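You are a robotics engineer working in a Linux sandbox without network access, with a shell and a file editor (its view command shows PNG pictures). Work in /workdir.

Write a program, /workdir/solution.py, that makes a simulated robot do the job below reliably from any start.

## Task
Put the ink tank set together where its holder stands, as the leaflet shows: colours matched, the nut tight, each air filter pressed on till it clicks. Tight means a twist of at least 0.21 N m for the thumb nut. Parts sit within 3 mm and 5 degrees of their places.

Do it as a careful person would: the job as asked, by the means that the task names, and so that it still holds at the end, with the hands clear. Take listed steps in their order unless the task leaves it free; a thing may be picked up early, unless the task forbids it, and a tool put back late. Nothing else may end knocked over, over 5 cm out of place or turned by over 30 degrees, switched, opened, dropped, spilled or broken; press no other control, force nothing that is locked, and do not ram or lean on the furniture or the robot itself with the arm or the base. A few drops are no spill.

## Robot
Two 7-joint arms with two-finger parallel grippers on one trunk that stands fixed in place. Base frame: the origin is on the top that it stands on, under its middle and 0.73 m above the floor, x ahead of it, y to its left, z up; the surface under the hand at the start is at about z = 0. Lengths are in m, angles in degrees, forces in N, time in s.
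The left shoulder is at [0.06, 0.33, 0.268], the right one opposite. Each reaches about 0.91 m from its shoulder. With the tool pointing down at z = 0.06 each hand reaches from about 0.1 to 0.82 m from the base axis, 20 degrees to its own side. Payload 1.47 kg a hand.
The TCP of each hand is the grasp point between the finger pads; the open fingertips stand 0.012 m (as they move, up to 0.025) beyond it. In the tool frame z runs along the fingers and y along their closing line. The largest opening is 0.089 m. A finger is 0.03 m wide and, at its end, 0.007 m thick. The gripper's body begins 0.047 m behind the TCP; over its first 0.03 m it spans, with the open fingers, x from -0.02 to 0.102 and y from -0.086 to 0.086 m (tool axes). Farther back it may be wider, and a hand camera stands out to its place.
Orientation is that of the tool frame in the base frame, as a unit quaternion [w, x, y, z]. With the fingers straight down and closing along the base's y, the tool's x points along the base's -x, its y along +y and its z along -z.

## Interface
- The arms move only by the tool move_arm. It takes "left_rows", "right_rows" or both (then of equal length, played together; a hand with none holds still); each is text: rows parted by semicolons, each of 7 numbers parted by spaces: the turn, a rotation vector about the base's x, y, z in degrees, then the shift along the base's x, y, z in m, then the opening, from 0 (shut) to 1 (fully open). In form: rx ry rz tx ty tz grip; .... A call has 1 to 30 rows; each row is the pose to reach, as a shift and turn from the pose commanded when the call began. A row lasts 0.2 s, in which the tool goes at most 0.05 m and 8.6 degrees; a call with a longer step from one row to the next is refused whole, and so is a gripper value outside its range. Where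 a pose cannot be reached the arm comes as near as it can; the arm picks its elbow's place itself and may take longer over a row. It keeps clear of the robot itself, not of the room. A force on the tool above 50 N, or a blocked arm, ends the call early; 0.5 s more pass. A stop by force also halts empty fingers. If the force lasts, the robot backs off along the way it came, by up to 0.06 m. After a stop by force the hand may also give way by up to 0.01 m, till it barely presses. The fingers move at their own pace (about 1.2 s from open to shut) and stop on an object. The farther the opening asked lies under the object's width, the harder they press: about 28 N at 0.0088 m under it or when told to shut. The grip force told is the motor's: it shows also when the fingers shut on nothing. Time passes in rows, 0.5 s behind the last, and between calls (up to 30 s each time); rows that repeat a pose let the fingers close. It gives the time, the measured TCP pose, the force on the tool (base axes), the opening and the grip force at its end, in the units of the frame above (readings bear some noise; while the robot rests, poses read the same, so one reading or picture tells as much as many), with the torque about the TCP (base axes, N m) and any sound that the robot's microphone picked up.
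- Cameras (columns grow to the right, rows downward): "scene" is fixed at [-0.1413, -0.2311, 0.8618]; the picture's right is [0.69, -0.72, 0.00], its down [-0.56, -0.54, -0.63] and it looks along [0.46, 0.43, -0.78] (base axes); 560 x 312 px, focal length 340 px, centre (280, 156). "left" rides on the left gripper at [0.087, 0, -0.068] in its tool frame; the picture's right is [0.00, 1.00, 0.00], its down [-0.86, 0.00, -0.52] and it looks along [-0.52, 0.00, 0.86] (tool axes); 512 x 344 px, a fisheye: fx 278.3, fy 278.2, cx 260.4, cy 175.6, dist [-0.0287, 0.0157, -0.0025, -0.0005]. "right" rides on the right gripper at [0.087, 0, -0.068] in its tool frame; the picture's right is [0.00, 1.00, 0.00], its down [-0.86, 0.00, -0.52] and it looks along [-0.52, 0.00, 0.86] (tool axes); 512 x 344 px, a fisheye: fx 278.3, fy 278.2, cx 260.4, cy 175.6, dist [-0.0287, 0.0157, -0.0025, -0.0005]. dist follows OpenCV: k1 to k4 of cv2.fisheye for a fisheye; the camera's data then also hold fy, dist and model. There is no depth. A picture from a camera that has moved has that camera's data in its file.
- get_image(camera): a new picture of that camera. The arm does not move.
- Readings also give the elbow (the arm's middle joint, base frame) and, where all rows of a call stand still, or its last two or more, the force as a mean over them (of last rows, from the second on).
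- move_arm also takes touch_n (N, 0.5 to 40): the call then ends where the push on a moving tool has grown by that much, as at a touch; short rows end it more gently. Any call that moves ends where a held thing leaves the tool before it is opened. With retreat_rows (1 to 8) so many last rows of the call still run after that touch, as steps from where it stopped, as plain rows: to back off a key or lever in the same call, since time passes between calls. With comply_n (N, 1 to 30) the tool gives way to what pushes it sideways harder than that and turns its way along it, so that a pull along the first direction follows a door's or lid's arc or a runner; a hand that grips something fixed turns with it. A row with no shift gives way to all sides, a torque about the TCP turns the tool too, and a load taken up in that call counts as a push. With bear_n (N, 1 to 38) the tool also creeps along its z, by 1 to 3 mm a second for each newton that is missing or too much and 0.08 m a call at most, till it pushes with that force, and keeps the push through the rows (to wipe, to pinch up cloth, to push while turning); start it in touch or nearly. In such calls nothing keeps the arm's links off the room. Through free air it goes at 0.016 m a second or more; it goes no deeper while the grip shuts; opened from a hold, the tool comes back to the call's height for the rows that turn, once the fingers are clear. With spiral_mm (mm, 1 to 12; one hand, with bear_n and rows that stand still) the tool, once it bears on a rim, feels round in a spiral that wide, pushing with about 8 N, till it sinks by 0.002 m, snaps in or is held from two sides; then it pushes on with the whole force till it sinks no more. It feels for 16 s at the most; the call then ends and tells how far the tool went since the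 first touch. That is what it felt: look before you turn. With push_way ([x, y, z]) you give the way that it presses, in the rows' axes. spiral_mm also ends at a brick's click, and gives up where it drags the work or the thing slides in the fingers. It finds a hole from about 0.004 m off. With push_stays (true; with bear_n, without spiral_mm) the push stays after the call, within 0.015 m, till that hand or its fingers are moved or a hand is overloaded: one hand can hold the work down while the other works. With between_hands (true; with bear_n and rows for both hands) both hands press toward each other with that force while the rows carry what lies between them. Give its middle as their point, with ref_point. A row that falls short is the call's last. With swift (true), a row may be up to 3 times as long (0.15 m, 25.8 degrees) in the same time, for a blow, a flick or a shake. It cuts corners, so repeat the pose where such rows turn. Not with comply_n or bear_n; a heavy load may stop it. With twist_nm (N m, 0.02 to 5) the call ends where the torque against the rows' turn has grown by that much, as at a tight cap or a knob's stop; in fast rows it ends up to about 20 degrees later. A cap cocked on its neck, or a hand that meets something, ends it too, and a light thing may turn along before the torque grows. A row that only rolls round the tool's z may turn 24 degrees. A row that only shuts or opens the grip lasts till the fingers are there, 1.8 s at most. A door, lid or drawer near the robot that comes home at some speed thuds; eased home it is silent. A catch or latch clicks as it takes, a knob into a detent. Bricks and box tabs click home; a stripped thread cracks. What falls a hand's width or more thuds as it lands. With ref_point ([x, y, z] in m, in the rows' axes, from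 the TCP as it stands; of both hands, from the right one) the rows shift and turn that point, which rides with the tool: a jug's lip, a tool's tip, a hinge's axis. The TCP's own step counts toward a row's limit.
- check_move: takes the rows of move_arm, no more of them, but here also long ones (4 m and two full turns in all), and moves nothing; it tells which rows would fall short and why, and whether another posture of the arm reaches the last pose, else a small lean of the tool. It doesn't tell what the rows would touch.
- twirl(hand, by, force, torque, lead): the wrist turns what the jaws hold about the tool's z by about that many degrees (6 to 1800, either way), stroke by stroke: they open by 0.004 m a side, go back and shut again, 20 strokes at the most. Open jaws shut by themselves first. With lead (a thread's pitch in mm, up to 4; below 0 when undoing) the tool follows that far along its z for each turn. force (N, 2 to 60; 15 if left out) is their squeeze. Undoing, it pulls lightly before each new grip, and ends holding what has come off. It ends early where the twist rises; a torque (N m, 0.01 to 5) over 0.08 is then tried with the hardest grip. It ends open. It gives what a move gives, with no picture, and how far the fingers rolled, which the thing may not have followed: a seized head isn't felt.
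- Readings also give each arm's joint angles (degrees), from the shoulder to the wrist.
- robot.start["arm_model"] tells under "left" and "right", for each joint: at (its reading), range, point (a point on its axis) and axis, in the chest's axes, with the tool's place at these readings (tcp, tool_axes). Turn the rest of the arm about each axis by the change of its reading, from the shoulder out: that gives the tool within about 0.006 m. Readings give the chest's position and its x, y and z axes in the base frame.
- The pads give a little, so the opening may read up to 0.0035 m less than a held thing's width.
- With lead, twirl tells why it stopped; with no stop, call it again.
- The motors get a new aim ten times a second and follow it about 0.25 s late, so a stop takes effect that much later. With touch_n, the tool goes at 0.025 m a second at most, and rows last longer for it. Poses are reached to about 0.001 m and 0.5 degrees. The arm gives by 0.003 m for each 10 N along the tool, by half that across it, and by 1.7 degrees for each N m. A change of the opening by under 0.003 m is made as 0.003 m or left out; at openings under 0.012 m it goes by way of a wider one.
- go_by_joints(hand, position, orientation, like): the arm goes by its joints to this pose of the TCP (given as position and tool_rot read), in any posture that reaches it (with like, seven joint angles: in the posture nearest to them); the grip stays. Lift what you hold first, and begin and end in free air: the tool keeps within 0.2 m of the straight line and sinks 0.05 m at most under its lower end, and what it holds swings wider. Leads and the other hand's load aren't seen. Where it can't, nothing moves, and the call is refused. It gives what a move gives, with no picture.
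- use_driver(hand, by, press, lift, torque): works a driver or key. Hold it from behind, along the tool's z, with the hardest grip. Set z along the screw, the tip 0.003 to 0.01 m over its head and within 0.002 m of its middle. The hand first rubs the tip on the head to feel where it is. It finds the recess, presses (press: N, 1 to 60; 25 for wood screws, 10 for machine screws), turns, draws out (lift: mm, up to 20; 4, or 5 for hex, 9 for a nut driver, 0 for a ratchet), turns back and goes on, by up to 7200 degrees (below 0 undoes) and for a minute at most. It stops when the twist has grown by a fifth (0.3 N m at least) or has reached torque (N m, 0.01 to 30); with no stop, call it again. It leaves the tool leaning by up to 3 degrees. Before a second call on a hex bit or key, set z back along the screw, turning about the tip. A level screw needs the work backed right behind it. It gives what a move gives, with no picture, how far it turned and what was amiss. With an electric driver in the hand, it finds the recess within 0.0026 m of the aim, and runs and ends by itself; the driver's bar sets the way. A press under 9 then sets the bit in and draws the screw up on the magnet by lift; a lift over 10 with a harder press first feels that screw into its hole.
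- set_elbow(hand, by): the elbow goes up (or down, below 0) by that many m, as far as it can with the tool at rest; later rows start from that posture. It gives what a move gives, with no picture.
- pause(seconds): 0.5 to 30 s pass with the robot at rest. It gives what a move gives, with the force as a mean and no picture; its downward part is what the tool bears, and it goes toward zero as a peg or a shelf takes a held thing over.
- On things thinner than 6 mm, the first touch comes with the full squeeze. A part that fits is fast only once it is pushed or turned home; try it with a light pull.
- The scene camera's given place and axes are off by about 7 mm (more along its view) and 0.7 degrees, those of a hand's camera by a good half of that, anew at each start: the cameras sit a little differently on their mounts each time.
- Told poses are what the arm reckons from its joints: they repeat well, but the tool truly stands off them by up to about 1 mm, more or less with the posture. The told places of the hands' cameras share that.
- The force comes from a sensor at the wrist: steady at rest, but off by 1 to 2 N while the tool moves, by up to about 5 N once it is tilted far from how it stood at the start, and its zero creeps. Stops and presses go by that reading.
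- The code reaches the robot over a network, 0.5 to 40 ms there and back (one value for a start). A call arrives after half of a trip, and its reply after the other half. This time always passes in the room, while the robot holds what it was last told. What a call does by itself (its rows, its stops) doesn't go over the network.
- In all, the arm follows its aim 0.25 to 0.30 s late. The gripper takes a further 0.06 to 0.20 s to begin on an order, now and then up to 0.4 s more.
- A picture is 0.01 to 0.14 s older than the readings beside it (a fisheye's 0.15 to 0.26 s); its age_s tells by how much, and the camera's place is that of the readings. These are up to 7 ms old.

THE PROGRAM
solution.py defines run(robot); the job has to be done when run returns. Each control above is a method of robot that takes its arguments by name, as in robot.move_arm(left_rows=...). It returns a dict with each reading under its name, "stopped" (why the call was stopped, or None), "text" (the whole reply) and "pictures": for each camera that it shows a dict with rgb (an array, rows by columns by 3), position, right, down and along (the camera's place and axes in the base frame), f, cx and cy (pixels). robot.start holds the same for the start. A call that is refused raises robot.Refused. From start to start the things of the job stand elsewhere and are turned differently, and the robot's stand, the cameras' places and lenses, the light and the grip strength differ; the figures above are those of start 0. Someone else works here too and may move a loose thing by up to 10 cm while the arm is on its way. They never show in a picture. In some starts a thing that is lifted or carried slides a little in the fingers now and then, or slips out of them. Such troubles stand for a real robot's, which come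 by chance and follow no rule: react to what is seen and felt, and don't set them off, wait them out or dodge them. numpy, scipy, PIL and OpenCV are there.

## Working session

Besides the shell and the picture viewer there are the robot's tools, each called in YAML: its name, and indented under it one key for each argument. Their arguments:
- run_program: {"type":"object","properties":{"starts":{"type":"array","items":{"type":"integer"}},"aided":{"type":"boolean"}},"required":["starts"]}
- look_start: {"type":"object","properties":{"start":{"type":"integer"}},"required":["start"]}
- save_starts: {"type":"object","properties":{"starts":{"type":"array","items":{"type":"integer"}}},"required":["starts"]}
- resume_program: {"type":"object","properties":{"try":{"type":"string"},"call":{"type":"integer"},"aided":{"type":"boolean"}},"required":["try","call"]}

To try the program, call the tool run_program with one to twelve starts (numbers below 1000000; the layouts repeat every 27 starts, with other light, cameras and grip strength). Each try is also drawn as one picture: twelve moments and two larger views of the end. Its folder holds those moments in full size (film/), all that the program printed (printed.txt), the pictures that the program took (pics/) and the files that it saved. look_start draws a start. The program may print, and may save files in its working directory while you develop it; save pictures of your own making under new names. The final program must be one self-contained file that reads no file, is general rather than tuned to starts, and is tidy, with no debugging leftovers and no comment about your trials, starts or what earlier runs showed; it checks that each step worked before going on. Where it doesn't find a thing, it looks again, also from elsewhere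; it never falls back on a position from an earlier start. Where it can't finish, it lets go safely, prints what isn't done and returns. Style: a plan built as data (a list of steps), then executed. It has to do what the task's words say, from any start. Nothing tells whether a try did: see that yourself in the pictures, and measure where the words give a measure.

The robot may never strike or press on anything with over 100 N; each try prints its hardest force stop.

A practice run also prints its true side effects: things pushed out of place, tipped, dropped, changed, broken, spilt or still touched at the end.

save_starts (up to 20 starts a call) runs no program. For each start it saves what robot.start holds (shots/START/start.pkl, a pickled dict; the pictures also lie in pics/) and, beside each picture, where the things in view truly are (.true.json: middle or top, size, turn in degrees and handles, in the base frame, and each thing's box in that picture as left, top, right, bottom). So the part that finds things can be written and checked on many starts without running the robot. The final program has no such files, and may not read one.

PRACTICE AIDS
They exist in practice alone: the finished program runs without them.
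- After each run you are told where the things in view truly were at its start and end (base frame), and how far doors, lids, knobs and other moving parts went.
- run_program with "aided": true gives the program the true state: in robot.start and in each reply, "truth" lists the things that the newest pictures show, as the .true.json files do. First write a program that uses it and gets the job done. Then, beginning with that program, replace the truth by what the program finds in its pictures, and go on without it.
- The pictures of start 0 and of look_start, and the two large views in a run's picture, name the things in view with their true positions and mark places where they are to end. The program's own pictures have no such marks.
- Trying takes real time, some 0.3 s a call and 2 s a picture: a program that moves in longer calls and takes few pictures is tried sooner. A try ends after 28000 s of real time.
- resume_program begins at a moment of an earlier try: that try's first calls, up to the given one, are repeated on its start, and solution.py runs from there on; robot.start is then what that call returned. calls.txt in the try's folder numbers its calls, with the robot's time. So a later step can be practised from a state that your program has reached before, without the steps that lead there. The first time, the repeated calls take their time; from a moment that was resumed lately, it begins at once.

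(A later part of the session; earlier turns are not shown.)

```bash
cd /workdir/dev; cat p4_vision.py p5_find.py
```

```text
# ---------------------------------------------------------------- pictures

STILL = 1e-6  # the slack of what can't have changed
RISES = {BLACK: (BLACK, 0.5, -1.0), WHITE: (METAL, 0.7, 0.7), HOLLOW: (HOLLOW, 0.0, -1.0)}
SLIDES = [(0.0, [0], [0], [0]),  # the odds of a kind of slide, and its shifts aside, shifts down and swings to try
          (-0.08, [0], [0.002, 0.005, 0.008, 0.011, -0.003], [0]),
          (-0.16, [0], [0, 0.005], [0, -6, 6, -13, 13, -22, 22]),
          (-0.2, [-0.008, -0.004, 0.004, 0.008], [0, 0.005], [0])]


def ramp(x, zero, one):
    return np.clip((x - zero) / (one - zero), 0, 1)


def sample(image, uv, how=cv2.INTER_LINEAR):
    """The image's values between pixels."""
    flat = np.float32(uv).reshape(-1, 2)
    rows = -(-len(flat) // 1024)
    grid = np.resize(flat, (rows, 1024, 2))
    values = cv2.remap(image, grid[..., 0], grid[..., 1], how, borderMode=cv2.BORDER_REPLICATE)
    return values.reshape(rows * 1024, -1)[:len(flat)].reshape(uv.shape[:-1] + image.shape[2:])


class Lens:
    """A hand camera: its fisheye, how it truly sits against the told place, and its white."""

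    def __init__(self, picture):
        self.focal = np.array([picture["f"], picture.get("fy", picture["f"])])
        self.centre = np.array([picture["cx"], picture["cy"]])
        self.size = np.array(picture["rgb"].shape[1::-1])
        self.bend = np.poly1d([*picture["dist"][::-1], 1.0])
        self.error = np.zeros(6)
        self.white = np.percentile(picture["rgb"].reshape(-1, 3), 97, axis=0)
        angles = np.linspace(0, 1.4, 400)
        flat = (np.stack(np.meshgrid(*map(np.arange, self.size)), -1) - self.centre) / self.focal
        angle = np.interp(np.linalg.norm(flat, axis=-1), angles * self.bend(angles ** 2), angles)[..., None]
        self.rays = np.concatenate([unit(flat) * np.sin(angle), np.cos(angle)], -1)

    def project(self, points):
        angle = np.arctan2(np.linalg.norm(points[..., :2], axis=-1), points[..., 2])
        bent = np.where(angle < 1.4, angle * self.bend(angle ** 2), 9.0)
        return self.centre + self.focal * unit(points[..., :2]) * bent[..., None]

    def shows(self, uv, margin=4):
        return ((uv >= margin) & (uv < self.size - 1 - margin)).all(-1)


def balance(lens, views):
    """Take the camera's white from the brightest of the table in its views."""
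    u, v = np.meshgrid(np.arange(0, lens.size[0], 3), np.arange(0, lens.size[1] * 5 // 8, 3))
    pixels = []
    for view in views:
        xy = view.on_level(u, v, 0.0)[..., :2]
        pixels.append(view.raw[v, u][((xy > AREA[0]) & (xy < AREA[1])).all(-1)])
    pixels = np.vstack(pixels).astype(float)
    light = pixels.sum(1)
    usable = pixels.max(1) < 250
    top = pixels[usable & (light >= np.percentile(light[usable], 82))]
    lens.white = np.median(top / top.sum(1, keepdims=True), 0) * np.percentile(light, 92)
    for view in views:
        view.develop()


def told_camera(picture):
    axes = np.array([picture["right"], picture["down"], picture["along"]]).T
    return pose(Rotation.from_matrix(axes).as_matrix(), picture["position"])


class View:
    """A picture with the poses of its camera and of the hand that took it."""

    def __init__(self, picture, lens, tool, opening):
        self.raw, self.lens, self.tool = picture["rgb"], lens, tool
        self.told = told_camera(picture)
        self.riders = [(finger_shape(opening), tool)]  # the fingers, and what they hold
        self.develop()

    @property
    def camera(self):
        return self.told @ nudge(self.lens.error)

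    def project(self, points):
        return self.lens.project(apply(inv(self.camera), points))

    def rays(self, u, v):
        return self.lens.rays[v, u] @ self.camera[:3, :3].T

    def on_level(self, u, v, height):
        """Where pixels' rays meet a level plane."""
        eye, rays = self.camera[:3, 3], self.rays(u, v)
        return eye + rays * ((height - eye[2]) / np.minimum(rays[..., 2:], -1e-3))

    def develop(self):
        """Work out for each paint how much each pixel looks like it."""
        self.rgb = cv2.GaussianBlur(np.float32(self.raw / self.lens.white), (0, 0), 0.7)
        log = np.log(self.rgb + 0.03)
        red, blue = log[..., 0] - log[..., 1], log[..., 2] - log[..., 1]
        self.light = np.log(self.rgb.max(-1) + 0.03)
        mean = self.rgb.mean(-1)
        like = np.zeros((HIDDEN + 1,) + red.shape, np.float32)
        like[CYAN] = ramp(-red, 0.27, 0.55) * ramp(blue, -0.15, 0.0)
        like[MAGENTA] = ramp(red + blue, 0.2, 0.6) * ramp(red, 0.1, 0.25)
        like[YELLOW] = ramp(-blue - 1.5 * np.maximum(red - 0.1, 0), 0.3, 0.6)
        inked = like.max(0)
        dark = (1 - inked) * ramp(mean, 0.21, 0.14)
        like[BOARD] = ramp(-red, 0.05, 0.10) * (1 - inked - dark)
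        plain = 1 - inked - dark - like[BOARD]
        glint = ramp(blue - red, -0.10, -0.02) * ramp(mean, 0.68, 0.5)  # shadows are warmer than black plastic
        like[BLACK] = dark + plain * np.maximum(ramp(mean, 0.42, 0.32), glint)
        like[WHITE] = plain * ramp(mean, 0.28, 0.44) * (1 - 0.5 * glint)
        like[METAL] = plain
        like[HOLLOW] = (1 - inked) * ramp(mean, 0.7, 0.4) * (1 - 0.7 * like[BOARD])
        like[PATCH] = np.maximum(inked, like[BLACK])
        self.like = like

    def rise(self, paint, uv):
        """A value that rises where the picture goes over into that paint."""
        paint, by_look, by_light = RISES.get(paint, (paint, 1.0, 0.0))
        return by_look * sample(self.like[paint], uv) + by_light * sample(self.light, uv)

    def cast(self, rays, others, but=None):
        """The paint that rays from the camera meet on the riders or the (shape, pose) others, and how far away."""
        eye = self.camera[:3, 3]
        paint, depth = np.zeros(len(rays), int), np.full(len(rays), np.inf)
        for shape, at in [rider for rider in self.riders if rider[0] is not but] + list(others):
            to = apply(at, shape.middle) - eye
            near = np.flatnonzero(to @ to - (rays @ to) ** 2 < shape.radius ** 2)
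            met, far = shape.cast(apply(inv(at), eye), rays[near] @ at[:3, :3])
            first = far < depth[near]
            paint[near[first]], depth[near[first]] = met[first], far[first]
        return paint, depth

    def backdrop(self, others, ground=()):
        """For each pixel, the paint that it should show and how far away the others hide what is behind."""
        u, v = np.meshgrid(*(np.arange(0, n, 2) for n in self.lens.size))
        rays = self.rays(u, v).reshape(-1, 3)
        paint, depth = self.cast(rays, others)
        paint[np.isfinite(depth) & (paint == NONE)] = HIDDEN
        for shape, at in ground:
            paint = np.where(paint, paint, shape.cast(apply(inv(at), self.camera[:3, 3]), rays @ at[:3, :3])[0])
        paint = np.uint8(np.where(paint, paint, WHITE))
        return [a.reshape(u.shape).repeat(2, 0).repeat(2, 1) for a in (paint, np.float32(depth))]

    def borders(self, shape, at, others=()):
        """The thing's visible borders between paints: points and directions across, and the two paints."""
        eye = apply(inv(at), self.camera[:3, 3])
        points, tangents = shape.edges(eye)
        across = unit(np.cross(tangents, points - eye))
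        far = np.linalg.norm(points - eye, axis=1)
        steps = np.array([-2.0, -0.3, 0.3, 2.0])[:, None, None] * (far / self.lens.focal[0])[:, None]
        rays = unit(points + steps * across - eye)
        paint, depth = shape.cast(eye, rays)
        cover = self.cast(rays.reshape(-1, 3) @ at[:3, :3].T, others, shape)[1].reshape(depth.shape)
        keep = (paint[0] == paint[1]) & (paint[2] == paint[3]) & (paint[1] != paint[2])
        keep &= (np.abs(depth[1:3].min(0) - far) < 0.004) & (paint != HIDDEN).all(0)
        keep &= (cover > far + 0.002).all(0) & self.lens.shows(self.project(apply(at, points)))
        return points[keep], tangents[keep], across[keep], paint[1][keep], paint[2][keep]

    def match(self, shape, at, reach, others=()):
        """Look for the thing's borders within reach pixels of where they are expected."""
        points, tangents, across, before, after = self.borders(shape, at, others)
        if len(points) < 4:
            return Match(self, np.zeros((0, 3)), np.zeros((0, 2)), np.zeros((0, 2)), np.zeros(0), 0)
        uv, ahead, aside = (self.project(apply(at, points + 1e-4 * d)) for d in (0, tangents, across))
        along = unit(ahead - uv)
        normal = along[:, ::-1] * [1, -1]
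        normal *= np.sign(((aside - uv) * normal).sum(1, keepdims=True))
        offsets = np.arange(-reach - 2, reach + 2.1, 0.5)
        line = uv[:, None] + offsets[:, None] * normal[:, None]
        colour = np.mean([sample(self.rgb, line + d * along[:, None]) for d in (-1, 0, 1)], 0)
        rise = np.zeros(line.shape[:2])
        for paint in set(before) | set(after):
            rise += self.rise(paint, line) * ((after == paint) * 1.0 - (before == paint))[:, None]
        slope = np.linalg.norm(colour[:, 5:-3] - colour[:, 3:-5], axis=-1)
        sure = ramp(rise[:, 8:] - rise[:, :-8], 0.1, 0.6) * ramp(slope, 0.008, 0.04)
        peak = (slope[:, 1:-1] >= slope[:, :-2]) & (slope[:, 1:-1] > slope[:, 2:])
        merit = peak * (sure * slope ** 0.3)[:, 1:-1] / (1 + (offsets[5:-5] / reach) ** 2)
        best, rows = merit.argmax(1) + 1, np.arange(len(uv))
        left, top, right = (slope[rows, best + d] for d in (-1, 0, 1))
        offset = offsets[4 + best] + 0.25 * (left - right) / np.minimum(left - 2 * top + right, -1e-9)
        weight = sure[rows, best] * (merit.max(1) > 0)
        found = weight > 0.1
        target = uv + offset[:, None] * normal
        white_on_white = (before + after == WHITE + NONE) & (before * after == 0)
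        white_on_white &= sample(self.like[WHITE], line[:, [0, -1]]).min(1) > 0.5
        return Match(self, points[found], target[found], normal[found], weight[found], (found | ~white_on_white).sum())


@dataclass
class Match:
    view: View
    points: np.ndarray
    target: np.ndarray
    normal: np.ndarray
    weight: np.ndarray
    expected: int

    def misses(self, at):
        return ((self.view.project(apply(at, self.points)) - self.target) * self.normal).sum(1)


def solve(misses, start, weight, slack, scale, prior=None):
    """Robust least squares; slack is how far each unknown may be expected to lie from its prior."""
    x = np.array(start, float)
    prior = np.zeros(len(x)) if prior is None else prior
    for _ in range(4):
        r = misses(x)
        jac = np.stack([(misses(x + 1e-6 * e) - r) / 1e-6 for e in np.eye(len(x))], 1)
        w = weight / (1 + (r / scale) ** 2)
        normal = jac.T @ (w[:, None] * jac) + np.diag(1 / np.square(slack))
        x -= np.linalg.solve(normal, jac.T @ (w * r) + (x - prior) / np.square(slack))
    return x


def refine(shape, at, views, slack, others=(), axes=np.eye(3), reaches=(7, 4, 2.5, 2)):
    """Fit a pose to the borders in the views; also tell what share of the borders is where it should be."""
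    pivot = pose(axes, apply(at, shape.middle))
    rest = inv(pivot) @ at
    x = np.zeros(6)
    for reach in reaches:
        matches = [view.match(shape, pivot @ nudge(x) @ rest, reach, others) for view in views]
        weight = np.concatenate([m.weight for m in matches])
        if len(weight) < 8:
            return at, 0.0

        def misses(trial):
            return np.concatenate([m.misses(pivot @ nudge(trial) @ rest) for m in matches])

        x = solve(misses, x, weight, slack, reach / 4)
    return pivot @ nudge(x) @ rest, weight[np.abs(misses(x)) < 1].sum() / sum(m.expected for m in matches)


def calibrate(lens, shape, at, views, others=()):
    """Fit the camera's mounting and the holder's place together to views from all sides."""
    slack = [0.004, 0.004, 0.006, 0.006, 0.006, 0.006, 0.02, 0.02, 0.0003, 0.0005, 0.0005, 0.1]
    x = np.r_[lens.error, np.zeros(6)]
    for reach in (12, 8, 5, 3, 2):
        matches = [view.match(shape, at @ nudge(x[6:]), reach, others) for view in views]
        weight = np.concatenate([m.weight for m in matches])

        def misses(trial):
            lens.error = trial[:6]
            return np.concatenate([m.misses(at @ nudge(trial[6:])) for m in matches])

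        x = solve(misses, x, 0.1 * weight, slack, reach / 4)
    return at @ nudge(x[6:]), weight[np.abs(misses(x)) < 1].sum() / max(1, sum(m.expected for m in matches))


def find_load(view, shape, at):
    """Where a part now is between the pads: likeliest where it was, else slid the way it hangs, else swung."""
    closing = view.tool[:3, 1]
    aside = unit(np.cross(Z, closing))
    pads = pose(np.array([aside, closing, np.cross(aside, closing)]).T, view.tool[:3, 3])
    fingers, view.riders = view.riders, []  # they hide nothing that lies between them
    best, most = at, 0.25
    for odds, asides, downs, swings in SLIDES:
        for x, z, swing in product(asides, downs, swings) if most < 0.8 + odds else ():
            start = pads @ pose(turn(Y, swing), (x, 0, z)) @ inv(pads) @ at
            slack = [0.002 if len(asides) > 1 else 0.0004, 0.0005, 0.002 if len(downs) > 1 else 0.0006,
                     STILL, 0.05 if len(swings) > 1 else STILL, STILL]
            fit, share = refine(shape, start, [view], slack, axes=pads[:3, :3], reaches=(6, 3, 2))
            if share + odds > most:
                best, most = fit, share + odds
    view.riders = fingers
    return best



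# ---------------------------------------------------------------- the room, and finding things in it

AREA = np.array([[0.02, -0.32], [0.62, 0.70]])  # the part of the table that is searched
SPOTS = np.stack(np.meshgrid(*[np.linspace(-1, 1, 28)] * 2), -1).reshape(-1, 2)
LEVEL = (0.01, 0.01, 0.002, 0.01, 0.01, 0.2)  # slack of a pose that rests flat, and of one that may lean
LEANING = (0.01, 0.01, 0.01, 0.2, 0.2, 0.2)


def lattice(middle, reach, step):
    n = int(reach / step + 0.5)
    return middle + step * np.stack(np.meshgrid(*[np.arange(-n, n + 1)] * 2), -1).reshape(-1, 2)


def raised(xy, z):
    return np.concatenate([xy, np.broadcast_to(z, xy.shape[:-1])[..., None]], -1)


def upward(axis):
    """The shortest turn that brings an axis to point up."""
    return turn(np.cross(axis, Z) + 1e-9 * X, math.degrees(math.acos(np.clip(axis @ Z, -1, 1))))


def attitudes(up):
    """All round, the turns that bring an axis to point up."""
    return np.array([turn(Z, yaw) @ upward(up) for yaw in range(0, 360, 15)])


@dataclass(eq=False)
class Thing:
    name: str
    shape: Shape
    paint: int  # what tells it best from the ground
    ups: tuple = (Z,)  # its axes that may point up at rest
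    spins: tuple = (0,)  # the turns about its own z that leave it the same
    holds: tuple = ()
    props: tuple = (0.0,)  # how high over the ground it may rest
    rights: float = 0.0  # the lean from which it safely settles upright
    at: np.ndarray = None
    doubts: int = 0  # how often it has been looked for anew on suspicion

    @property
    def is_round(self):
        return len(self.spins) > 2

    @property
    def plain(self):
        """The rank from which a sighting counts: small black things have many look-alikes, the holder loose parts."""
        return 0.58 if self.is_round and self.paint == BLACK else 0.35 if self.paint == WHITE else 0.45

    @property
    def middle(self):
        return apply(self.at, self.shape.middle)

    def twins(self, at):
        """The poses in which it is the same as in this one; of a round thing's, the first has a level x."""
        level = heading((at[2, 1], -at[2, 0])) if self.is_round and abs(at[2, 2]) < 0.99 else 0
        return np.array([at @ pose(turn(Z, level + spin)) for spin in self.spins])

    def rested(self, rot, xy, level):
        """Its pose when turned so, with its middle over xy and its lowest point on that level."""
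        lowest = min(solid.lowest(rot[2]) for solid in self.shape.bulk)
        return pose(rot, (*(xy - rot[:2] @ self.shape.middle), level - lowest))


class Room:
    """What is known to be where. Fixtures are (shape, pose) pairs."""

    def __init__(self, shoulders, things):
        foot = Shape([rod(0, 0, 0.13, (0, 0.04), HIDDEN), rod(0, 0, 0.098, (0, 0.17), HIDDEN)])
        zone = Shape([rod(0, 0, width, (0, top), HIDDEN) for width, top in ((0.152, 0.06), (0.144, 0.12), (0.13, 0.17))])
        clamp = Shape([rod(0, 0, 0.102, (0, 0.09), HIDDEN), box((-0.12, 0.071), (-0.029, 0.029), (0.085, 0.108), HIDDEN)])
        pole = Shape([rod(0, 0, 0.045, (0, 0.8), HIDDEN)])
        self.mast = [(clamp, np.eye(4)), (pole, pose(turn(Y, -14), (-0.007, 0, 0.1)))]
        self.robot = [(foot, shift(*shoulder[:2])) for shoulder in shoulders] + self.mast
        self.barred = [(zone, shift(*shoulder[:2])) for shoulder in shoulders]  # where the robot lets no hand go
        self.ground = [(Shape([box((-1, 1), (-1, 1), (-0.1, 0), WHITE)]), np.eye(4))]  # what fingertips have to shun
        self.board = None
        self.fixtures = {}
        self.things = things  # the holder, and the parts that stand loose

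    def obstacles(self, *but):
        return [*self.fixtures.values(), *((t.shape, t.at) for t in self.things if t.at is not None and t not in but)]

    def others(self, *but):
        return self.robot + self.obstacles(*but)

    def inside_board(self, xy):
        """How far points lie inside the board's edge."""
        shape, at = self.board
        return (shape.high[:2] - np.abs(apply(inv(at), raised(np.asarray(xy), 0.0))[..., :2])).min(-1)

    def level(self, xy, thing):
        """The height of what the thing would rest on at these points: the table, the board or the holder."""
        level, holder = BOARD_TOP * (self.inside_board(xy) > 0), self.things[0]
        if thing is not holder and holder.at is not None:
            local = apply(inv(holder.at), raised(np.asarray(xy), 0.0))[..., :2]
            for solid in holder.shape.bulk:
                over = (np.abs(local - solid.middle[:2]) < solid.half[:2]).all(-1) & (not solid.round)
                level = np.maximum(level, over * (holder.at[2, 3] + solid.high[2]))
        return level

    def find_board(self, views):
        """Find the blue board, and keep the room behind it free for the leaflet that leans there."""
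        step = 0.002
        grid = np.stack(np.meshgrid(*[np.arange(a - 0.05, b + 0.05, step) for a, b in AREA.T]), -1)
        points = raised(grid.reshape(-1, 2), BOARD_TOP)
        blue, seen = np.zeros((2, len(points)))
        for view in views:
            uv = view.project(points)
            shown = view.lens.shows(uv) & (sample(view.backdrop(self.robot)[0], uv, cv2.INTER_NEAREST) != HIDDEN)
            weight = shown / np.linalg.norm(points - view.camera[:3, 3], axis=1) ** 3
            blue += weight * sample(view.like[BOARD], uv)
            seen += weight
        mask = np.uint8(blue > 0.5 * seen).reshape(grid.shape[:2])
        mask = cv2.morphologyEx(mask, cv2.MORPH_OPEN, np.ones((9, 9)))
        count, labels, stats, _ = cv2.connectedComponentsWithStats(mask)
        if count < 2:
            return False
        outline = cv2.boxPoints(cv2.minAreaRect(np.float32(grid[labels == 1 + stats[1:, 4].argmax()])))
        sides = sorted([outline[1] - outline[0], outline[2] - outline[1]], key=np.linalg.norm)
        middle = outline.mean(0)
        at = pose(turn(Z, heading(sides[0] * np.sign(sides[0] @ middle))), (*middle, 0))
        half = np.linalg.norm(sides, axis=1) / 2
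        local = apply(inv(at), points)[:, :2]
        edges = np.zeros((2, 2))
        for k, end in np.ndindex(2, 2):
            out = (2 * end - 1) * local[:, k] - half[k]
            strip = (np.abs(out) < 0.02) & (np.abs(local[:, 1 - k]) < half[1 - k] - 0.02) & (seen > 0)
            rings = np.int32((out[strip] + 0.02) / step)
            share = np.bincount(rings, blue[strip] / seen[strip], 20) / np.maximum(np.bincount(rings, None, 20), 1)
            edges[k, end] = (2 * end - 1) * (half[k] - 0.02 + step * ramp(share / share.max(), 0.3, 0.7).sum())
        at = at @ shift(*edges.mean(1))
        xs, ys = edges - edges.mean(1, keepdims=True)
        self.board = Shape([box(xs, ys, (-0.01, BOARD_TOP - FILM), HOLLOW), box(xs, ys, around(BOARD_TOP, FILM), BOARD)]), at
        self.ground[1:] = [(Shape([box(xs + [-0.002, 0.002], ys + [-0.002, 0.002], (-0.1, BOARD_TOP), BOARD)]), at)]
        leaflet = Shape([box((-0.005, 0.03), around(0, 0.56), (-0.01, 0.34), HIDDEN)])
        self.fixtures["leaflet"] = leaflet, at @ pose(turn(Y, 35), (xs[1] + 0.008, 0, 0))
        return True


class Search:
    """Looks for one thing in some views, by laying its painted shape over what the known things leave unexplained."""

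    def __init__(self, room, thing, views):
        self.room, self.thing, self.views, self.shape = room, thing, views, thing.shape
        self.size = np.median(self.shape.high - self.shape.low)
        self.step = self.size / 7
        self.others = room.others(thing)
        self.paints = sorted({s.paint for s in self.shape.solids} - {NONE, HIDDEN})
        self.backdrops = {view: view.backdrop(self.others, [room.board]) for view in views}

    def evidence(self, view, uv, far, paints):
        """At pixels: whether a thing that far away would show, how well the backdrop fits, and how well each paint."""
        paint, depth = self.backdrops[view]
        u, v = np.moveaxis(np.int32(np.clip(uv + 0.5, 0, view.lens.size - 1)), -1, 0)
        behind = paint[v, u]
        shown = view.lens.shows(uv) & (behind != HIDDEN) & (depth[v, u] > far)
        return shown, shown * view.like[behind, v, u], [shown * view.like[p, v, u] for p in paints]

    def seeds(self, near, reach, count):
        """The likeliest places within reach of near, or anywhere."""
        grid = np.stack(np.meshgrid(*[np.arange(a, b, self.step) for a, b in AREA.T]), -1)
        votes = np.zeros(grid.shape[:2], np.float32)
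        points = raised(grid, self.room.level(grid, self.thing) + self.thing.props[0] + min(0.45 * self.size, 0.025))
        for view in self.views:
            far = np.linalg.norm(points - view.camera[:3, 3], axis=-1)
            shown, explained, (fit,) = self.evidence(view, view.project(points), far, [self.thing.paint])
            votes += np.maximum(fit - explained, 0.25 * (fit - explained))
        votes = cv2.GaussianBlur(votes, (0, 0), 0.3 * self.shape.radius / self.step)
        peaks = (votes == cv2.dilate(votes, np.ones((7, 7)))) & (votes > 0.02)
        if near is not None:
            peaks &= np.linalg.norm(grid - near[:2], axis=-1) < reach
        return grid[peaks][np.argsort(-votes[peaks])[:count]]

    def rate(self, rots, middles):
        """For every turn at every place: the evidence for it, and how much of its telling paint does and should show."""
        score, most = np.zeros((2, len(rots), len(middles)))
        told = score.copy()
        centre = middles.mean(0)
        for view in self.views:
            eye, spot = view.camera[:3, 3], view.project(centre)
            if not view.lens.shows(spot, -25):
                continue
            way, far = unit(centre - eye), np.linalg.norm(centre - eye)
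            across = unit(np.cross(way, view.camera[:3, 1]))
            screen = centre + self.shape.radius * 1.05 * SPOTS @ np.array([across, np.cross(way, across)])
            uv = view.project(screen) + (view.project(middles) - spot)[:, None]
            shown, explained, fits = self.evidence(view, uv, far, self.paints)
            if shown.any():
                origins = self.shape.middle + (eye - centre) @ rots
                painted = self.shape.cast(np.float32(origins[:, None]), np.float32(unit(screen - eye) @ rots))[0]
                for paint, fit in zip(self.paints, fits):
                    cover = np.float32(painted == paint) / far
                    score += cover @ (fit - explained).T
                    if paint == self.thing.paint:
                        told += cover @ fit.T
                        most += cover @ np.float32(shown).T
        return score, told, most

    def best_near(self, rots, middle, reach, step):
        middles = raised(lattice(middle[:2], reach, step), middle[2])
        score = self.rate(rots, middles)[0]
        i, j = np.unravel_index(score.argmax(), score.shape)
        return score[i, j], rots[i], middles[j]

    def judge(self, at):
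        """The evidence for a pose, and the share of its telling paint that is there (None where it wouldn't show)."""
        score, told, most = (v.item() for v in self.rate(at[None, :3, :3], apply(at, [self.shape.middle])))
        return score, (told / most if most > 30 else None)

    def fit(self, start, slack):
        at, share = refine(self.shape, start, self.views, slack, self.others)
        score, quality = self.judge(at)
        return Sighting(at, score * (0.5 + share), quality or 0.0, share)

    def fit_flat(self, rot, xy, level):
        """Fit it as resting on a level; a pose that comes out nearly so is laid quite flat."""
        thing, shape = self.thing, self.shape
        rots = np.array([turn(Z, yaw) @ rot for yaw in (0, -3, 3, -6, 6, -10, 10)])
        _, rot, middle = self.best_near(rots, apply(thing.rested(rot, xy, level), shape.middle), 1.4 * self.step, self.step / 3)
        seen = self.fit(thing.rested(rot, middle[:2], level), LEVEL)
        yaw = Rotation.from_matrix(seen.at[:3, :3] @ rot.T).as_rotvec(degrees=True)[2]
        flat = thing.rested(turn(Z, yaw) @ rot, apply(seen.at, shape.middle)[:2], level)
        if np.less(gap(flat, seen.at), (0.003, 5)).all():
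            seen.at = flat
        return seen

    def rough(self, xy):
        """For each way of resting near a place: the evidence, the best turn and place, and the height of its prop."""
        found = []
        for up, prop in product(self.thing.ups, self.thing.props):
            rots = attitudes(up)[:1 if self.thing.is_round and abs(up[2]) > 0.9 else None]
            middle = apply(self.thing.rested(rots[0], xy, self.room.level(xy, self.thing) + prop), self.shape.middle)
            for half in np.array_split(rots, 2) if len(self.thing.spins) == 1 else [rots]:
                found.append((*self.best_near(half, middle, 5 * self.step, self.step), prop))
        return sorted(found, key=lambda f: -f[0])

    def exact(self, rough):
        """The best sighting that comes of the rough ones at a place."""
        sightings = []
        for score, rot, middle, prop in rough[:5]:
            if score > (0.7 if any(s.rank > 0.6 for s in sightings) else 0.4) * rough[0][0]:
                levels = set(self.room.level(lattice(middle[:2], 0.02, 0.02), self.thing))
                sightings += [self.fit_flat(rot, middle[:2], level + prop) for level in levels]
        best = max(sightings, key=lambda s: s.merit)
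        if best.share < (0.45 if self.thing.is_round else 0.65):
            pivot, flat = shift(*apply(best.at, self.shape.middle)), best.at
            for axis in X, -X, Y, -Y:
                leaning = self.fit(pivot @ pose(turn(axis, 12)) @ inv(pivot) @ flat, LEANING)
                if leaning.merit > 1.05 * best.merit:
                    best = leaning
        return best

    def run(self, near=None, reach=0.0):
        """The sightings of the thing, the most convincing first."""
        sightings, bar = [], 0.0
        for xy in self.seeds(near, reach, 8):
            rough = self.rough(xy)
            bar = max(bar, 0.2 * rough[0][0])
            if rough[0][0] > bar:
                sightings.append(self.exact(rough))
                if sightings[-1].rank > 0.7:
                    break
        return sorted((s for s in sightings if s.rank > 0.15), key=lambda s: -s.rank)


@dataclass
class Sighting:
    at: np.ndarray
    merit: float
    quality: float  # the share of its telling paint that is there
    share: float  # the share of its borders that is there

    @property
    def rank(self):
        return self.share * ramp(self.quality, 0.1, 0.4)
```

```bash
cd /workdir/dev; cat p6_plan.py p7_things.py
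```

```text
# ---------------------------------------------------------------- the robot's body, and where it has room

WIDEST = 0.0888
GAP = 0.006  # between each pad and a part before the grip shuts
CRUISE = 0.15  # the hand and its load travel above everything on the table
FAR = 0.05  # clearances beyond this all count the same
DROP = 0.004  # how far a part that is put down may be let fall where the fingers have no room
BEST_MERIT = 10.0  # of a pose with the fingers straight down and room all round
CAMERA = np.array([0.087, 0.0, -0.068])
LINK_RADII = np.array([0.062, 0.062, 0.058, 0.058, 0.058, 0.07, 0.056, 0.05, 0.05, 0.05, 0.052])


def hand_balls(opening):
    """The gripper and its camera, as rows of x, y, z and radius in the tool frame."""
    tip, half = finger_reach(opening), opening / 2
    balls = [(*CAMERA, 0.022), (0.062, 0, -0.094, 0.013), (-0.044, 0, -0.093, 0.021), (-0.044, 0, -0.11, 0.021),
             (0, 0, -0.068, 0.024), (0, 0, -0.14, 0.046), (0, 0, -0.175, 0.042), (0, 0, -0.21, 0.042), (0, 0, -0.25, 0.048)]
    for s in (-1, 1):
        balls += [(x, s * (half + y), tip - up, 0) for x in (-0.015, -0.005, 0.005, 0.015)
                  for up, thick in ((0, 0.007), (0.01, 0.013), (0.022, 0.013), (0.036, 0.014)) for y in (0, thick)]
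        balls += [(0, s * (half + 0.012), tip - 0.052, 0.013), (0, s * (0.036 + 0.85 * half), tip - 0.076, 0.014),
                  (0, s * 0.032, -0.07, 0.026), (0, s * 0.02, -0.105, 0.036),
                  (0.021, s * 0.048, -0.047, 0), (-0.021, s * 0.048, -0.047, 0)]
    return np.array(balls)


def bulky(balls):
    return balls[balls[:, 3] > 0]


def shape_balls(shape, at):
    """Points on a shape's edges, as balls of no size."""
    points = np.vstack([s.edges(s.middle + Z, 0.015)[0] for s in shape.bulk])
    return raised(apply(at, points), 0.0)


def link_centres(points, axes):
    shoulder, upper, elbow, wrist = (points[:, j] for j in (1, 2, 3, 4))
    return np.stack([shoulder - 0.045 * axes[:, 1], shoulder + 0.045 * axes[:, 1],
                     *(shoulder + s * (upper - shoulder) for s in (0.25, 0.5, 0.75)), elbow,
                     *(elbow + s * (wrist - elbow) for s in (0.2, 0.4, 0.6, 0.8, 1.0))], 1)


def carried(tools, balls):
    """The balls' centres for each tool pose."""
    return balls[:, :3] @ tools[:, :3, :3].transpose(0, 2, 1) + tools[:, None, :3, 3]


def clearance(centres, radii, obstacles):
    """For each row of balls, its least distance from the (shape, pose) obstacles."""
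    least = np.full(centres.shape[:2], FAR)
    low, high = centres.min((0, 1), initial=9.0), centres.max((0, 1), initial=-9.0)
    for shape, at in obstacles:
        middle, reach = apply(at, shape.middle), shape.radius + FAR + radii
        if np.linalg.norm(middle - np.clip(middle, low, high)) < reach.max():
            near = np.square(centres - middle).sum(-1) < reach ** 2
            distance = shape.distance(apply(inv(at), centres[near])) - np.broadcast_to(radii, near.shape)[near]
            least[near] = np.minimum(least[near], distance)
    return least.min(1)


def spacing(centres, radii, others, other_radii):
    """For each row, the least distance between two sets of balls."""
    between = np.linalg.norm(centres[:, :, None] - others[:, None], axis=-1)
    return (between - radii[:, None] - other_radii).min((1, 2), initial=FAR)


def way_out(tools):
    """The direction in which a hand comes to a place and leaves it: between its own axis and straight up."""
    way, closing = Z - tools[..., :3, 2], tools[..., :3, 1]
    return unit(way - (way * closing).sum(-1, keepdims=True) * closing)


def backed(tools, distance):
    out = np.array(tools)
    out[..., :3, 3] += distance * way_out(out)
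    return out


def look_pose(target, side, slant, distance):
    """The tool pose whose camera sees the target clear of the fingers, at that slant from the vertical."""
    aim = 21.0
    tool = tool_down(target, side, aim - slant)
    return tool @ shift(*-(CAMERA + distance * turn(Y, -aim) @ Z))


def aloft(tool, balls):
    """The pose on the way out of this one where the hand and its load are at cruising height."""
    lowest = (apply(tool, balls[:, :3])[:, 2] - balls[:, 3]).min()
    return backed(tool, max(0.0, CRUISE - lowest) / way_out(tool)[2])


class Body:
    """One arm's reach and bulk."""

    def __init__(self, start, hand, room):
        self.chain, self.room = Chain(start, hand), room
        self.parking = self.outstretched(70.0 if hand == "left" else -40.0)
        self.neighbour = np.zeros((0, 4))  # the other arm's balls
        self.refused = []  # tool poses that turned out not to work

    def outstretched(self, side):
        return tool_down(raised(self.chain.shoulder[:2], 0.3) + 0.35 * turn(Z, side) @ X, side)

    def balls(self, joints):
        """The whole arm as the other arm has to shun it."""
        tools, points, axes = self.chain.forward(joints)
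        hand = bulky(hand_balls(WIDEST))
        return np.vstack([np.c_[link_centres(points, axes)[0], LINK_RADII + 0.02],
                          np.c_[carried(tools, hand)[0], hand[:, 3] + 0.02]])

    def room_at(self, joints, hand, obstacles):
        """For rows of joint angles: the clearance from the obstacles, that from the robot, and the lowest point."""
        tools, points, axes = self.chain.forward(joints)
        links = link_centres(points, axes)
        balls = carried(tools, hand)
        centres, radii = np.concatenate([links[:, 2:], balls], 1), np.r_[LINK_RADII[2:], hand[:, 3]]
        own = np.min([clearance(centres, radii, self.room.mast), clearance(balls, hand[:, 3], self.room.barred),
                      spacing(balls, hand[:, 3], links[:, :4], LINK_RADII[:4]),
                      spacing(centres, radii, self.neighbour[None, :, :3], self.neighbour[:, 3])], 0)
        return clearance(centres, radii, obstacles), own, (centres[..., 2] - radii).min(1)

    def ease(self, tools, hand, obstacles, lifts=(0.0,)):
        """How easily the arm takes these poses and the ways out of them (-inf where it can't)."""
        merit, joints = np.full(len(tools), 9.0), None
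        for lift in lifts:
            joints, reached = self.chain.inverse(backed(tools, lift), joints)
            things, own, lowest = self.room_at(joints, bulky(hand), obstacles)
            here = 1.5 * ramp(own, 0, 0.04) + ramp(things, 0, 0.02) + ramp(self.chain.play(joints), 0, 15)
            merit = np.minimum(merit, np.where(reached & (own > 0.003) & (things > 0.002) & (lowest > 0), here, -np.inf))
        for bad in self.refused:
            near = np.linalg.norm(tools[:, :3, 3] - bad[:3, 3], axis=1) < 0.02
            merit[near & (np.einsum("nij,ij->n", tools[:, :3, :3], bad[:3, :3]) > 2.85)] = -np.inf
        return merit

    def appraise(self, tools, width, obstacles, lifted=None):
        """How good poses are for taking or leaving a part (-inf where they won't do); lifted are its points."""
        shape, tools = tools.shape[:-2], tools.reshape(-1, 4, 4)
        merit = np.where(tools[:, 2, 2] < -0.3, 1.5 * -tools[:, 2, 2], -np.inf)
        wide, shut = hand_balls(width + 2 * GAP), hand_balls(width)
        things, ground = np.full((2, len(tools)), FAR)

        def probe(least, balls, lift, solids, limit):
            live = np.flatnonzero(np.isfinite(merit))
            least[live] = np.minimum(least[live], clearance(carried(backed(tools[live], lift), balls), balls[:, 3], solids))
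            merit[least < limit] = -np.inf

        for balls in shut, wide:
            probe(ground, balls, 0, self.room.ground, 0.0004)
        for lift in 0, 0.012, 0.03, 0.06, 0.1:
            probe(things, wide, lift, obstacles + self.room.barred + self.room.mast, 0.002)
        merit += 3 * ramp(things, 0, 0.012) + 2 * ramp(ground, 0, 0.003)
        live = np.flatnonzero(np.isfinite(merit))
        if len(live):
            merit[live] += self.ease(tools[live], wide, obstacles, (0.0, 0.09, 0.18))
            for lift in () if lifted is None else (0.015, 0.04, 0.08):
                points = lifted + lift * way_out(tools[live])[:, None]
                merit[live[clearance(points, np.zeros(len(lifted)), obstacles + self.room.robot) < -0.002]] = -np.inf
        return merit.reshape(shape)

    def vantage(self, target, side, slant, distance, hand, obstacles):
        """The pose nearest to the one wished for from which the camera sees the target, or None."""
        changes = np.array(list(product(range(-60, 61, 15), range(-30, 21, 10), (0, 0.03, 0.06, 0.1, 0.15))))
        tools = np.array([look_pose(target, side + a, slant + b, distance + c) for a, b, c in changes])
        merit = self.ease(tools, hand, obstacles) - np.abs(changes) @ (0.015, 0.03, 12)
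        merit[(carried(tools, hand)[..., 2] - hand[:, 3]).min(1) < CRUISE] = -np.inf
        eyes = tools[:, :3, :3] @ CAMERA + tools[:, :3, 3]
        sight = target + np.linspace(0.15, 0.9, 16)[:, None] * (eyes - target)[:, None]
        merit += 3 * ramp(clearance(sight, np.zeros(16), obstacles + self.room.robot), 0, 0.015)
        return tools[merit.argmax()] if np.isfinite(merit.max()) else None

    def route(self, joints, tool, hand, obstacles):
        """Postures that lead from these joints through free air to cruising height over the tool pose, or None."""
        (goal,), (reached,) = self.chain.inverse(aloft(tool, hand), self.chain.inverse(tool)[0])
        ends = np.array([joints, goal])
        higher, there = self.chain.inverse(shift(z=0.08) @ self.chain.forward(ends)[0], ends)
        hubs = np.tile(self.chain.inverse(self.outstretched(0.0))[0], (2, 1))
        hubs[:, 0], hubs[:, 6] = 0.6 * ends[:, 0], ends[:, 6]
        best, most = None, 0.0
        for way in [], higher[there], hubs[:1], hubs[1:], hubs, [*higher[:1][there[:1]], *hubs, *higher[1:][there[1:]]]:
            path = [joints, *way, goal]
            samples = np.vstack([np.linspace(a, b, 30) for a, b in zip(path, path[1:])])
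            things, own, lowest = self.room_at(samples, hand, obstacles)
            spare = min(things.min() - min(0.02, things[0], things[-1]), own.min() - min(0.02, own[0], own[-1]),
                        lowest.min() - min(CRUISE - 0.015, lowest[0]), 0.0)
            merit = 0.012 + spare - 0.0005 * len(way)
            if reached and merit > most:
                best, most = path[1:], merit
        return best


# ---------------------------------------------------------------- choosing a grip

@dataclass
class Hold:
    """A way to have a part between the pads."""
    closing: np.ndarray  # the part's axis along which the fingers close
    width: float
    height: float  # of the point on the part's middle line that comes between the pads
    fits: bool = False  # whether the part can be fitted from this hold, with the fingers along its axis
    firmness: float = 0.0

    def grips(self, shape, fitting):
        """The part's poses in the tool frame, and how firm each is."""
        swings = [0] if fitting else range(0, 360, 10)
        tools, firmness = [], []
        for swing, flip, depth, aside in product(swings, (1, -1), (0.006, 0.002), (0, -0.004, 0.004, -0.008, 0.008)):
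            along, across = turn(self.closing, swing) @ -Z, flip * self.closing
            tools.append(pose(np.array([np.cross(across, along), across, along]).T, self.height * Z)
                         @ shift(aside, 0, depth - finger_reach(self.width)))
            firmness.append(self.firmness + 250 * (depth - 0.006) - 70 * abs(aside))
        tools, hand = np.array(tools), bulky(hand_balls(self.width + 2 * GAP))
        free = clearance(carried(tools, hand), hand[:, 3], [(shape, np.eye(4))]) > 0.003
        return inv(tools[free]), np.array(firmness)[free]


@dataclass
class Move:
    """How to take a part, and which of its axes points up where it is put down (None: it goes to its seat)."""
    merit: float
    width: float
    held: np.ndarray
    take: np.ndarray
    up: np.ndarray


def free_spots(body, thing):
    """A few places on the board with much room round them, well within reach."""
    room = body.room
    spots = lattice(room.board[1][:2, 3], 0.4, 0.02)
    spots = spots[room.inside_board(spots) > 0.015 + thing.shape.radius / 2]
    spare = clearance(raised(spots, 0.025)[:, None], np.array([FAR]), room.obstacles(thing) + room.robot) + FAR
    stretch = np.abs(np.linalg.norm(spots - body.chain.shoulder[:2], axis=1) - 0.38)
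    merit = spare - 0.3 * np.maximum(stretch, 0.04) - 0.05 * np.linalg.norm(spots - thing.middle[:2], axis=1)
    merit[spare < thing.shape.radius * 0.8 + 0.01] = -np.inf
    chosen = []
    while len(chosen) < 4 and np.isfinite(merit.max()):
        chosen.append(spots[merit.argmax()])
        merit[np.linalg.norm(spots - chosen[-1], axis=1) < 0.08] = -np.inf
    return chosen


def resting_places(body, thing, up):
    """Poses in which the part may be let go with that axis up, and the cost of each: some are a little over the board."""
    options = list(product((DROP, 0.0), free_spots(body, thing), attitudes(up)))
    places = [thing.rested(rot, spot, BOARD_TOP + drop) for drop, spot, rot in options]
    return np.reshape(places, (-1, 4, 4)), np.array([drop / DROP for drop, _, _ in options])


def best_move(body, thing, places, costs, up):
    """The best way for this arm to bring the part to one of the places, or None."""
    obstacles, lifted = body.room.obstacles(thing), shape_balls(thing.shape, thing.at)[:, :3]
    best, most = None, -np.inf
    for hold in thing.holds:
        if len(places) and (hold.fits or up is not None):
            grips, firmness = hold.grips(thing.shape, up is None)
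            balls = hand_balls(hold.width)
            leaving = places[0] @ inv(grips)
            spare = (carried(leaving, balls)[..., 2] - balls[:, 3]).min(1) - BOARD_TOP
            usable = (spare > 0.0004) & (leaving[:, 2, 2] < -0.3)
            grips, outlook = grips[usable], (2 * ramp(spare, 0, 0.003) - 1.5 * leaving[:, 2, 2])[usable]
            takes = thing.twins(thing.at) @ inv(grips)[:, None]
            taking = body.appraise(takes, hold.width, obstacles, lifted) + firmness[usable, None]
            outlook += taking.max(1)
            for k in np.argsort(-outlook)[:min(8, np.isfinite(outlook).sum())]:
                merit = taking[k].max() + (body.appraise(places @ inv(grips[k]), hold.width, obstacles) - costs).max()
                if merit > most:
                    best, most = Move(taking[k].max(), hold.width, grips[k], takes[k, taking[k].argmax()], up), merit
    return best


def choose_move(bodies, thing, seat):
    """The arm and the move that take the part to its seat, or else to where it is easier to take from."""
    upright = thing.at[2, 2]
    aims = [(0.0, None), (3.5, Z if upright > 0.9 else turn(X, thing.rights) @ Z)]
    aims += [(4.0 if up[2] > upright + 0.5 else 11.0, up) for up in thing.ups if upright - 0.5 < up[2] < 0.1]
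    options = sorted(((cost + 8.0 * k, k, up) for cost, up in aims for k in range(len(bodies))), key=lambda o: o[0])
    best, most = None, -np.inf
    for cost, k, up in options:
        if most < BEST_MERIT - cost:
            places, costs = (thing.twins(seat), 0.0) if up is None else resting_places(bodies[k], thing, up)
            move = best_move(bodies[k], thing, places, costs, up)
            if move and move.merit - cost > most:
                best, most = (k, move), move.merit - cost
    return best


# ---------------------------------------------------------------- the things of the job

def make_things():
    """The holder and its parts by name, in the order in which they are best told from each other."""
    round_ups, all_round = (Z, Y, -Z), tuple(range(0, 360, 15))
    tank_holds = (Hold(X, 0.05, 0.058, True), Hold(X, 0.05, 0.04), Hold(X, 0.05, 0.07),
                  Hold(Y, 0.034, 0.04), Hold(Y, 0.034, 0.058), Hold(Y, 0.034, 0.07),
                  Hold(X, 0.05, 0.018, firmness=-2.0), Hold(Y, 0.034, 0.018, firmness=-2.0))
    bar_holds = (Hold(X, 0.028, 0.003, True), Hold(X, 0.028, 0.008, True))
    nut_holds = (Hold(X, 0.03, 0.021, True), Hold(X, 0.03, 0.018))
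    filter_holds = (Hold(X, 0.021, 0.009, True), Hold(X, 0.021, 0.013))
    things = [Thing("holder", holder_shape(), WHITE),
              Thing("clamp bar", bar_shape(), METAL, (Z,), (0, 180), bar_holds, (BLOCK_HEIGHT, 0.0)),
              *(Thing(f"{name} tank", tank_shape(ink), ink, (Z, X, -X, Y, -Y), (0,), tank_holds)
                for name, ink in INKS.items()),
              Thing("thumb nut", nut_shape(), BLACK, (*round_ups, turn(X, -61) @ Z), all_round, nut_holds),
              *(Thing(f"{name} filter", filter_shape(ink), ink, round_ups, all_round, filter_holds, rights=20.0)
                for name, ink in INKS.items())]
    return {thing.name: thing for thing in things}
```

```bash
cd /workdir/dev; cat p8_arm.py
```

```text
# ---------------------------------------------------------------- an arm at work

class Trouble(Exception):
    """A try at a step went wrong; astray are the things that have to be found anew."""

    def __init__(self, why, *astray):
        super().__init__(why)
        self.astray = astray


class Hopeless(Trouble):
    """Trying again wouldn't help."""


class Arm:
    """One arm's controls, with what it last read and what it holds."""

    def __init__(self, robot, hand, room):
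        self.robot, self.hand, self.room = robot, hand, room
        self.body = Body(robot.start, hand, room)
        self.lens = Lens(robot.start["pictures"][hand])
        self.calibrated = False
        self.load = self.held = self.width = None  # the part in the fingers, its pose there and its width
        self.heard = ""
        self.read(robot.start)
        self.grip = self.opening

    def read(self, reply):
        w, *xyz = reply[f"{self.hand}_tool_rot"]
        self.tool = pose(Rotation.from_quat([*xyz, w]).as_matrix(), reply[f"{self.hand}_position"])
        self.joints = np.array(reply[f"{self.hand}_joint angles"])
        self.force = np.array(reply[f"{self.hand}_ft_force"])
        self.opening = reply[f"{self.hand}_opening"]
        self.stopped = reply.get("stopped")
        self.heard += str(reply.get("heard") or "")

    def call(self, control, **arguments):
        reply = getattr(self.robot, control)(**arguments)
        self.read(reply)
        if self.load and self.opening < self.width - 0.005:
            thing = self.load
            self.unload()
            raise Trouble(f"the {thing.name} slipped out of the fingers", thing)
        return reply

    def expect_free_way(self):
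        """A move that should have met nothing must not have been stopped."""
        if self.stopped:
            why = self.stopped
            self.call("pause", seconds=1.0)
            raise Trouble(f"the {self.hand} arm was stopped: {why}")

    def rows(self, steps, **options):
        """Play steps, each a turn and a shift from the commanded pose."""
        text = ";".join(" ".join(f"{v:.5f}" for v in (*step, min(1.0, self.grip / WIDEST))) for step in steps)
        self.call("move_arm", **{f"{self.hand}_rows": text}, **options)

    def step(self, by):
        self.rows([(0, 0, 0, *by)] * 3)

    def toward(self, target, pace, **options):
        spin = Rotation.from_matrix(target[:3, :3] @ self.tool[:3, :3].T).as_rotvec(degrees=True)
        way = target[:3, 3] - self.tool[:3, 3]
        count = min(30, math.ceil(max(np.linalg.norm(way) / pace, np.linalg.norm(spin) / 6, 1)))
        self.rows(np.outer(np.arange(1, count + 1) / count, [*spin, *way]), **options)

    def expect_at(self, target):
        if not np.less(gap(self.tool, target), (0.004, 3)).all():
            self.body.refused.append(target)
            raise Trouble(f"the {self.hand} arm fell short")

    def go(self, target):
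        """Go straight to a pose through free air."""
        self.toward(target, 0.02)
        self.expect_free_way()
        self.expect_at(target)

    def creep(self, target, touch=5.0):
        """Go straight toward a pose till something is touched; tell how far off that was."""
        self.toward(target, 0.004, touch_n=touch)
        if not self.stopped:
            self.expect_at(target)
        return gap(self.tool, target)[0]

        self.grip = opening
        self.rows([np.zeros(6)])

    def balls(self):
        hand = hand_balls(self.opening)
        return np.vstack([hand, shape_balls(self.load.shape, self.held)]) if self.load else hand

    def rise(self):
        target = aloft(self.tool, self.balls())
        if gap(self.tool, target)[0] > 0.003:
            self.go(target)

    def swing(self, joints, splits=2):
        tool = self.body.chain.forward(joints)[0][0]
        *xyz, w = Rotation.from_matrix(tool[:3, :3]).as_quat().tolist()
        try:
            self.call("go_by_joints", hand=self.hand, position=tool[:3, 3].tolist(), orientation=[w, *xyz], like=joints.tolist())
        except self.robot.Refused as refusal:
            if not splits:
                raise Trouble(f"the {self.hand} arm can't get there: {refusal}") from refusal
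            self.swing((self.joints + joints) / 2, splits - 1)
            self.swing(joints, splits - 1)
        self.expect_free_way()

    def travel(self, target):
        """Rise, and cross over to where the way to the target leaves the cruising height."""
        self.rise()
        route = self.body.route(self.joints, target, self.balls(), self.room.obstacles())
        try:
            if route is None:
                raise Trouble(f"the {self.hand} arm has no free way")
            for joints in route:
                self.swing(joints)
        except Trouble as trouble:
            if not trouble.astray:
                self.body.refused.append(target)
            raise

    def look(self):
        self.call("pause", seconds=0.5)
        view = View(self.robot.get_image(camera=self.hand)["pictures"][self.hand], self.lens, self.tool, self.opening)
        if self.load:
            self.held = inv(self.tool) @ find_load(view, self.load.shape, self.tool @ self.held)
            view.riders.append((self.load.shape, self.tool @ self.held))
        return view

    def look_at(self, target, side, slant, distance):
        """A view of the target from about there, in a list that is empty if the arm can't get there."""
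        tool = self.body.vantage(target, side, slant, distance, self.balls(), self.room.obstacles())
        if tool is None:
            return []
        try:
            self.travel(tool)
        except Trouble as trouble:
            if trouble.astray:
                raise
            return []
        return [self.look()]

    def take_up(self, thing, held, width):
        """Shut the fingers on a part and make sure that it is between them."""
        self.set_grip(0.0)
        if abs(self.opening - width + 0.0005) > 0.003:
            raise Trouble(f"the fingers didn't shut on the {thing.name}", thing)
        self.load, self.held, self.width = thing, held, width
        self.room.things.remove(thing)

    def unload(self):
        """The part has left the fingers: it is taken to rest under where it was."""
        thing, at = self.load, self.tool @ self.held
        xy = apply(at, thing.shape.middle)[:2]
        thing.at = thing.rested(at[:3, :3], xy, self.room.level(xy, thing))
        self.room.things.append(thing)
        self.load = None

    def release(self):
        if self.load:
            self.unload()
        self.set_grip(self.opening + 2 * GAP)

    def relax(self, tare):
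        """Give way till the tool hardly presses on anything."""
        for _ in range(6):
            push = self.force - tare
            if np.linalg.norm(push) < 2.5:
                break
            self.step(0.0004 * push)

    def feel_for_hole(self, reach_mm, tare):
        self.rows([np.zeros(6)] * 4, bear_n=9, spiral_mm=reach_mm)
        self.relax(tare)

    def press_till_click(self):
        """Press down in small steps that give way sideways, so that the push stays straight; then ease off."""
        self.step(np.zeros(3))
        tare, start, way = self.force, self.tool[:3, 3], np.zeros(3)
        self.heard = ""
        for _ in range(20):
            push = self.force - tare
            if "snap" in self.heard or push[2] > 40 or self.stopped:
                break
            by = np.r_[(0.0003 * push + 0.4 * (start - self.tool[:3, 3]))[:2], -0.002]
            self.step(by)
            way += by
        if not self.stopped:
            self.step(-way)
        self.relax(tare)
        return "snap" in self.heard

    def twirl(self, turns):
        """Screw what is between the fingers on or off; tell how many turns that came to."""
        options = {"torque": NUT_TORQUE, "force": 20} if turns > 0 else {"force": 40}
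        reply = self.call("twirl", hand=self.hand, by=360 * turns, lead=math.copysign(1000 * PITCH, turns), **options)
        self.grip = self.opening
        return reply["fingers rolled"] / 360

    def resists_twist(self, torque):
        """Grip what is between the fingers and try to turn it on."""
        self.set_grip(0.0)
        self.rows(np.outer(np.arange(1, 29) * 0.25, [*self.tool[:3, 2], 0, 0, 0]), twist_nm=torque)
        resists = "torque" in (self.stopped or "")
        self.release()
        return resists
```

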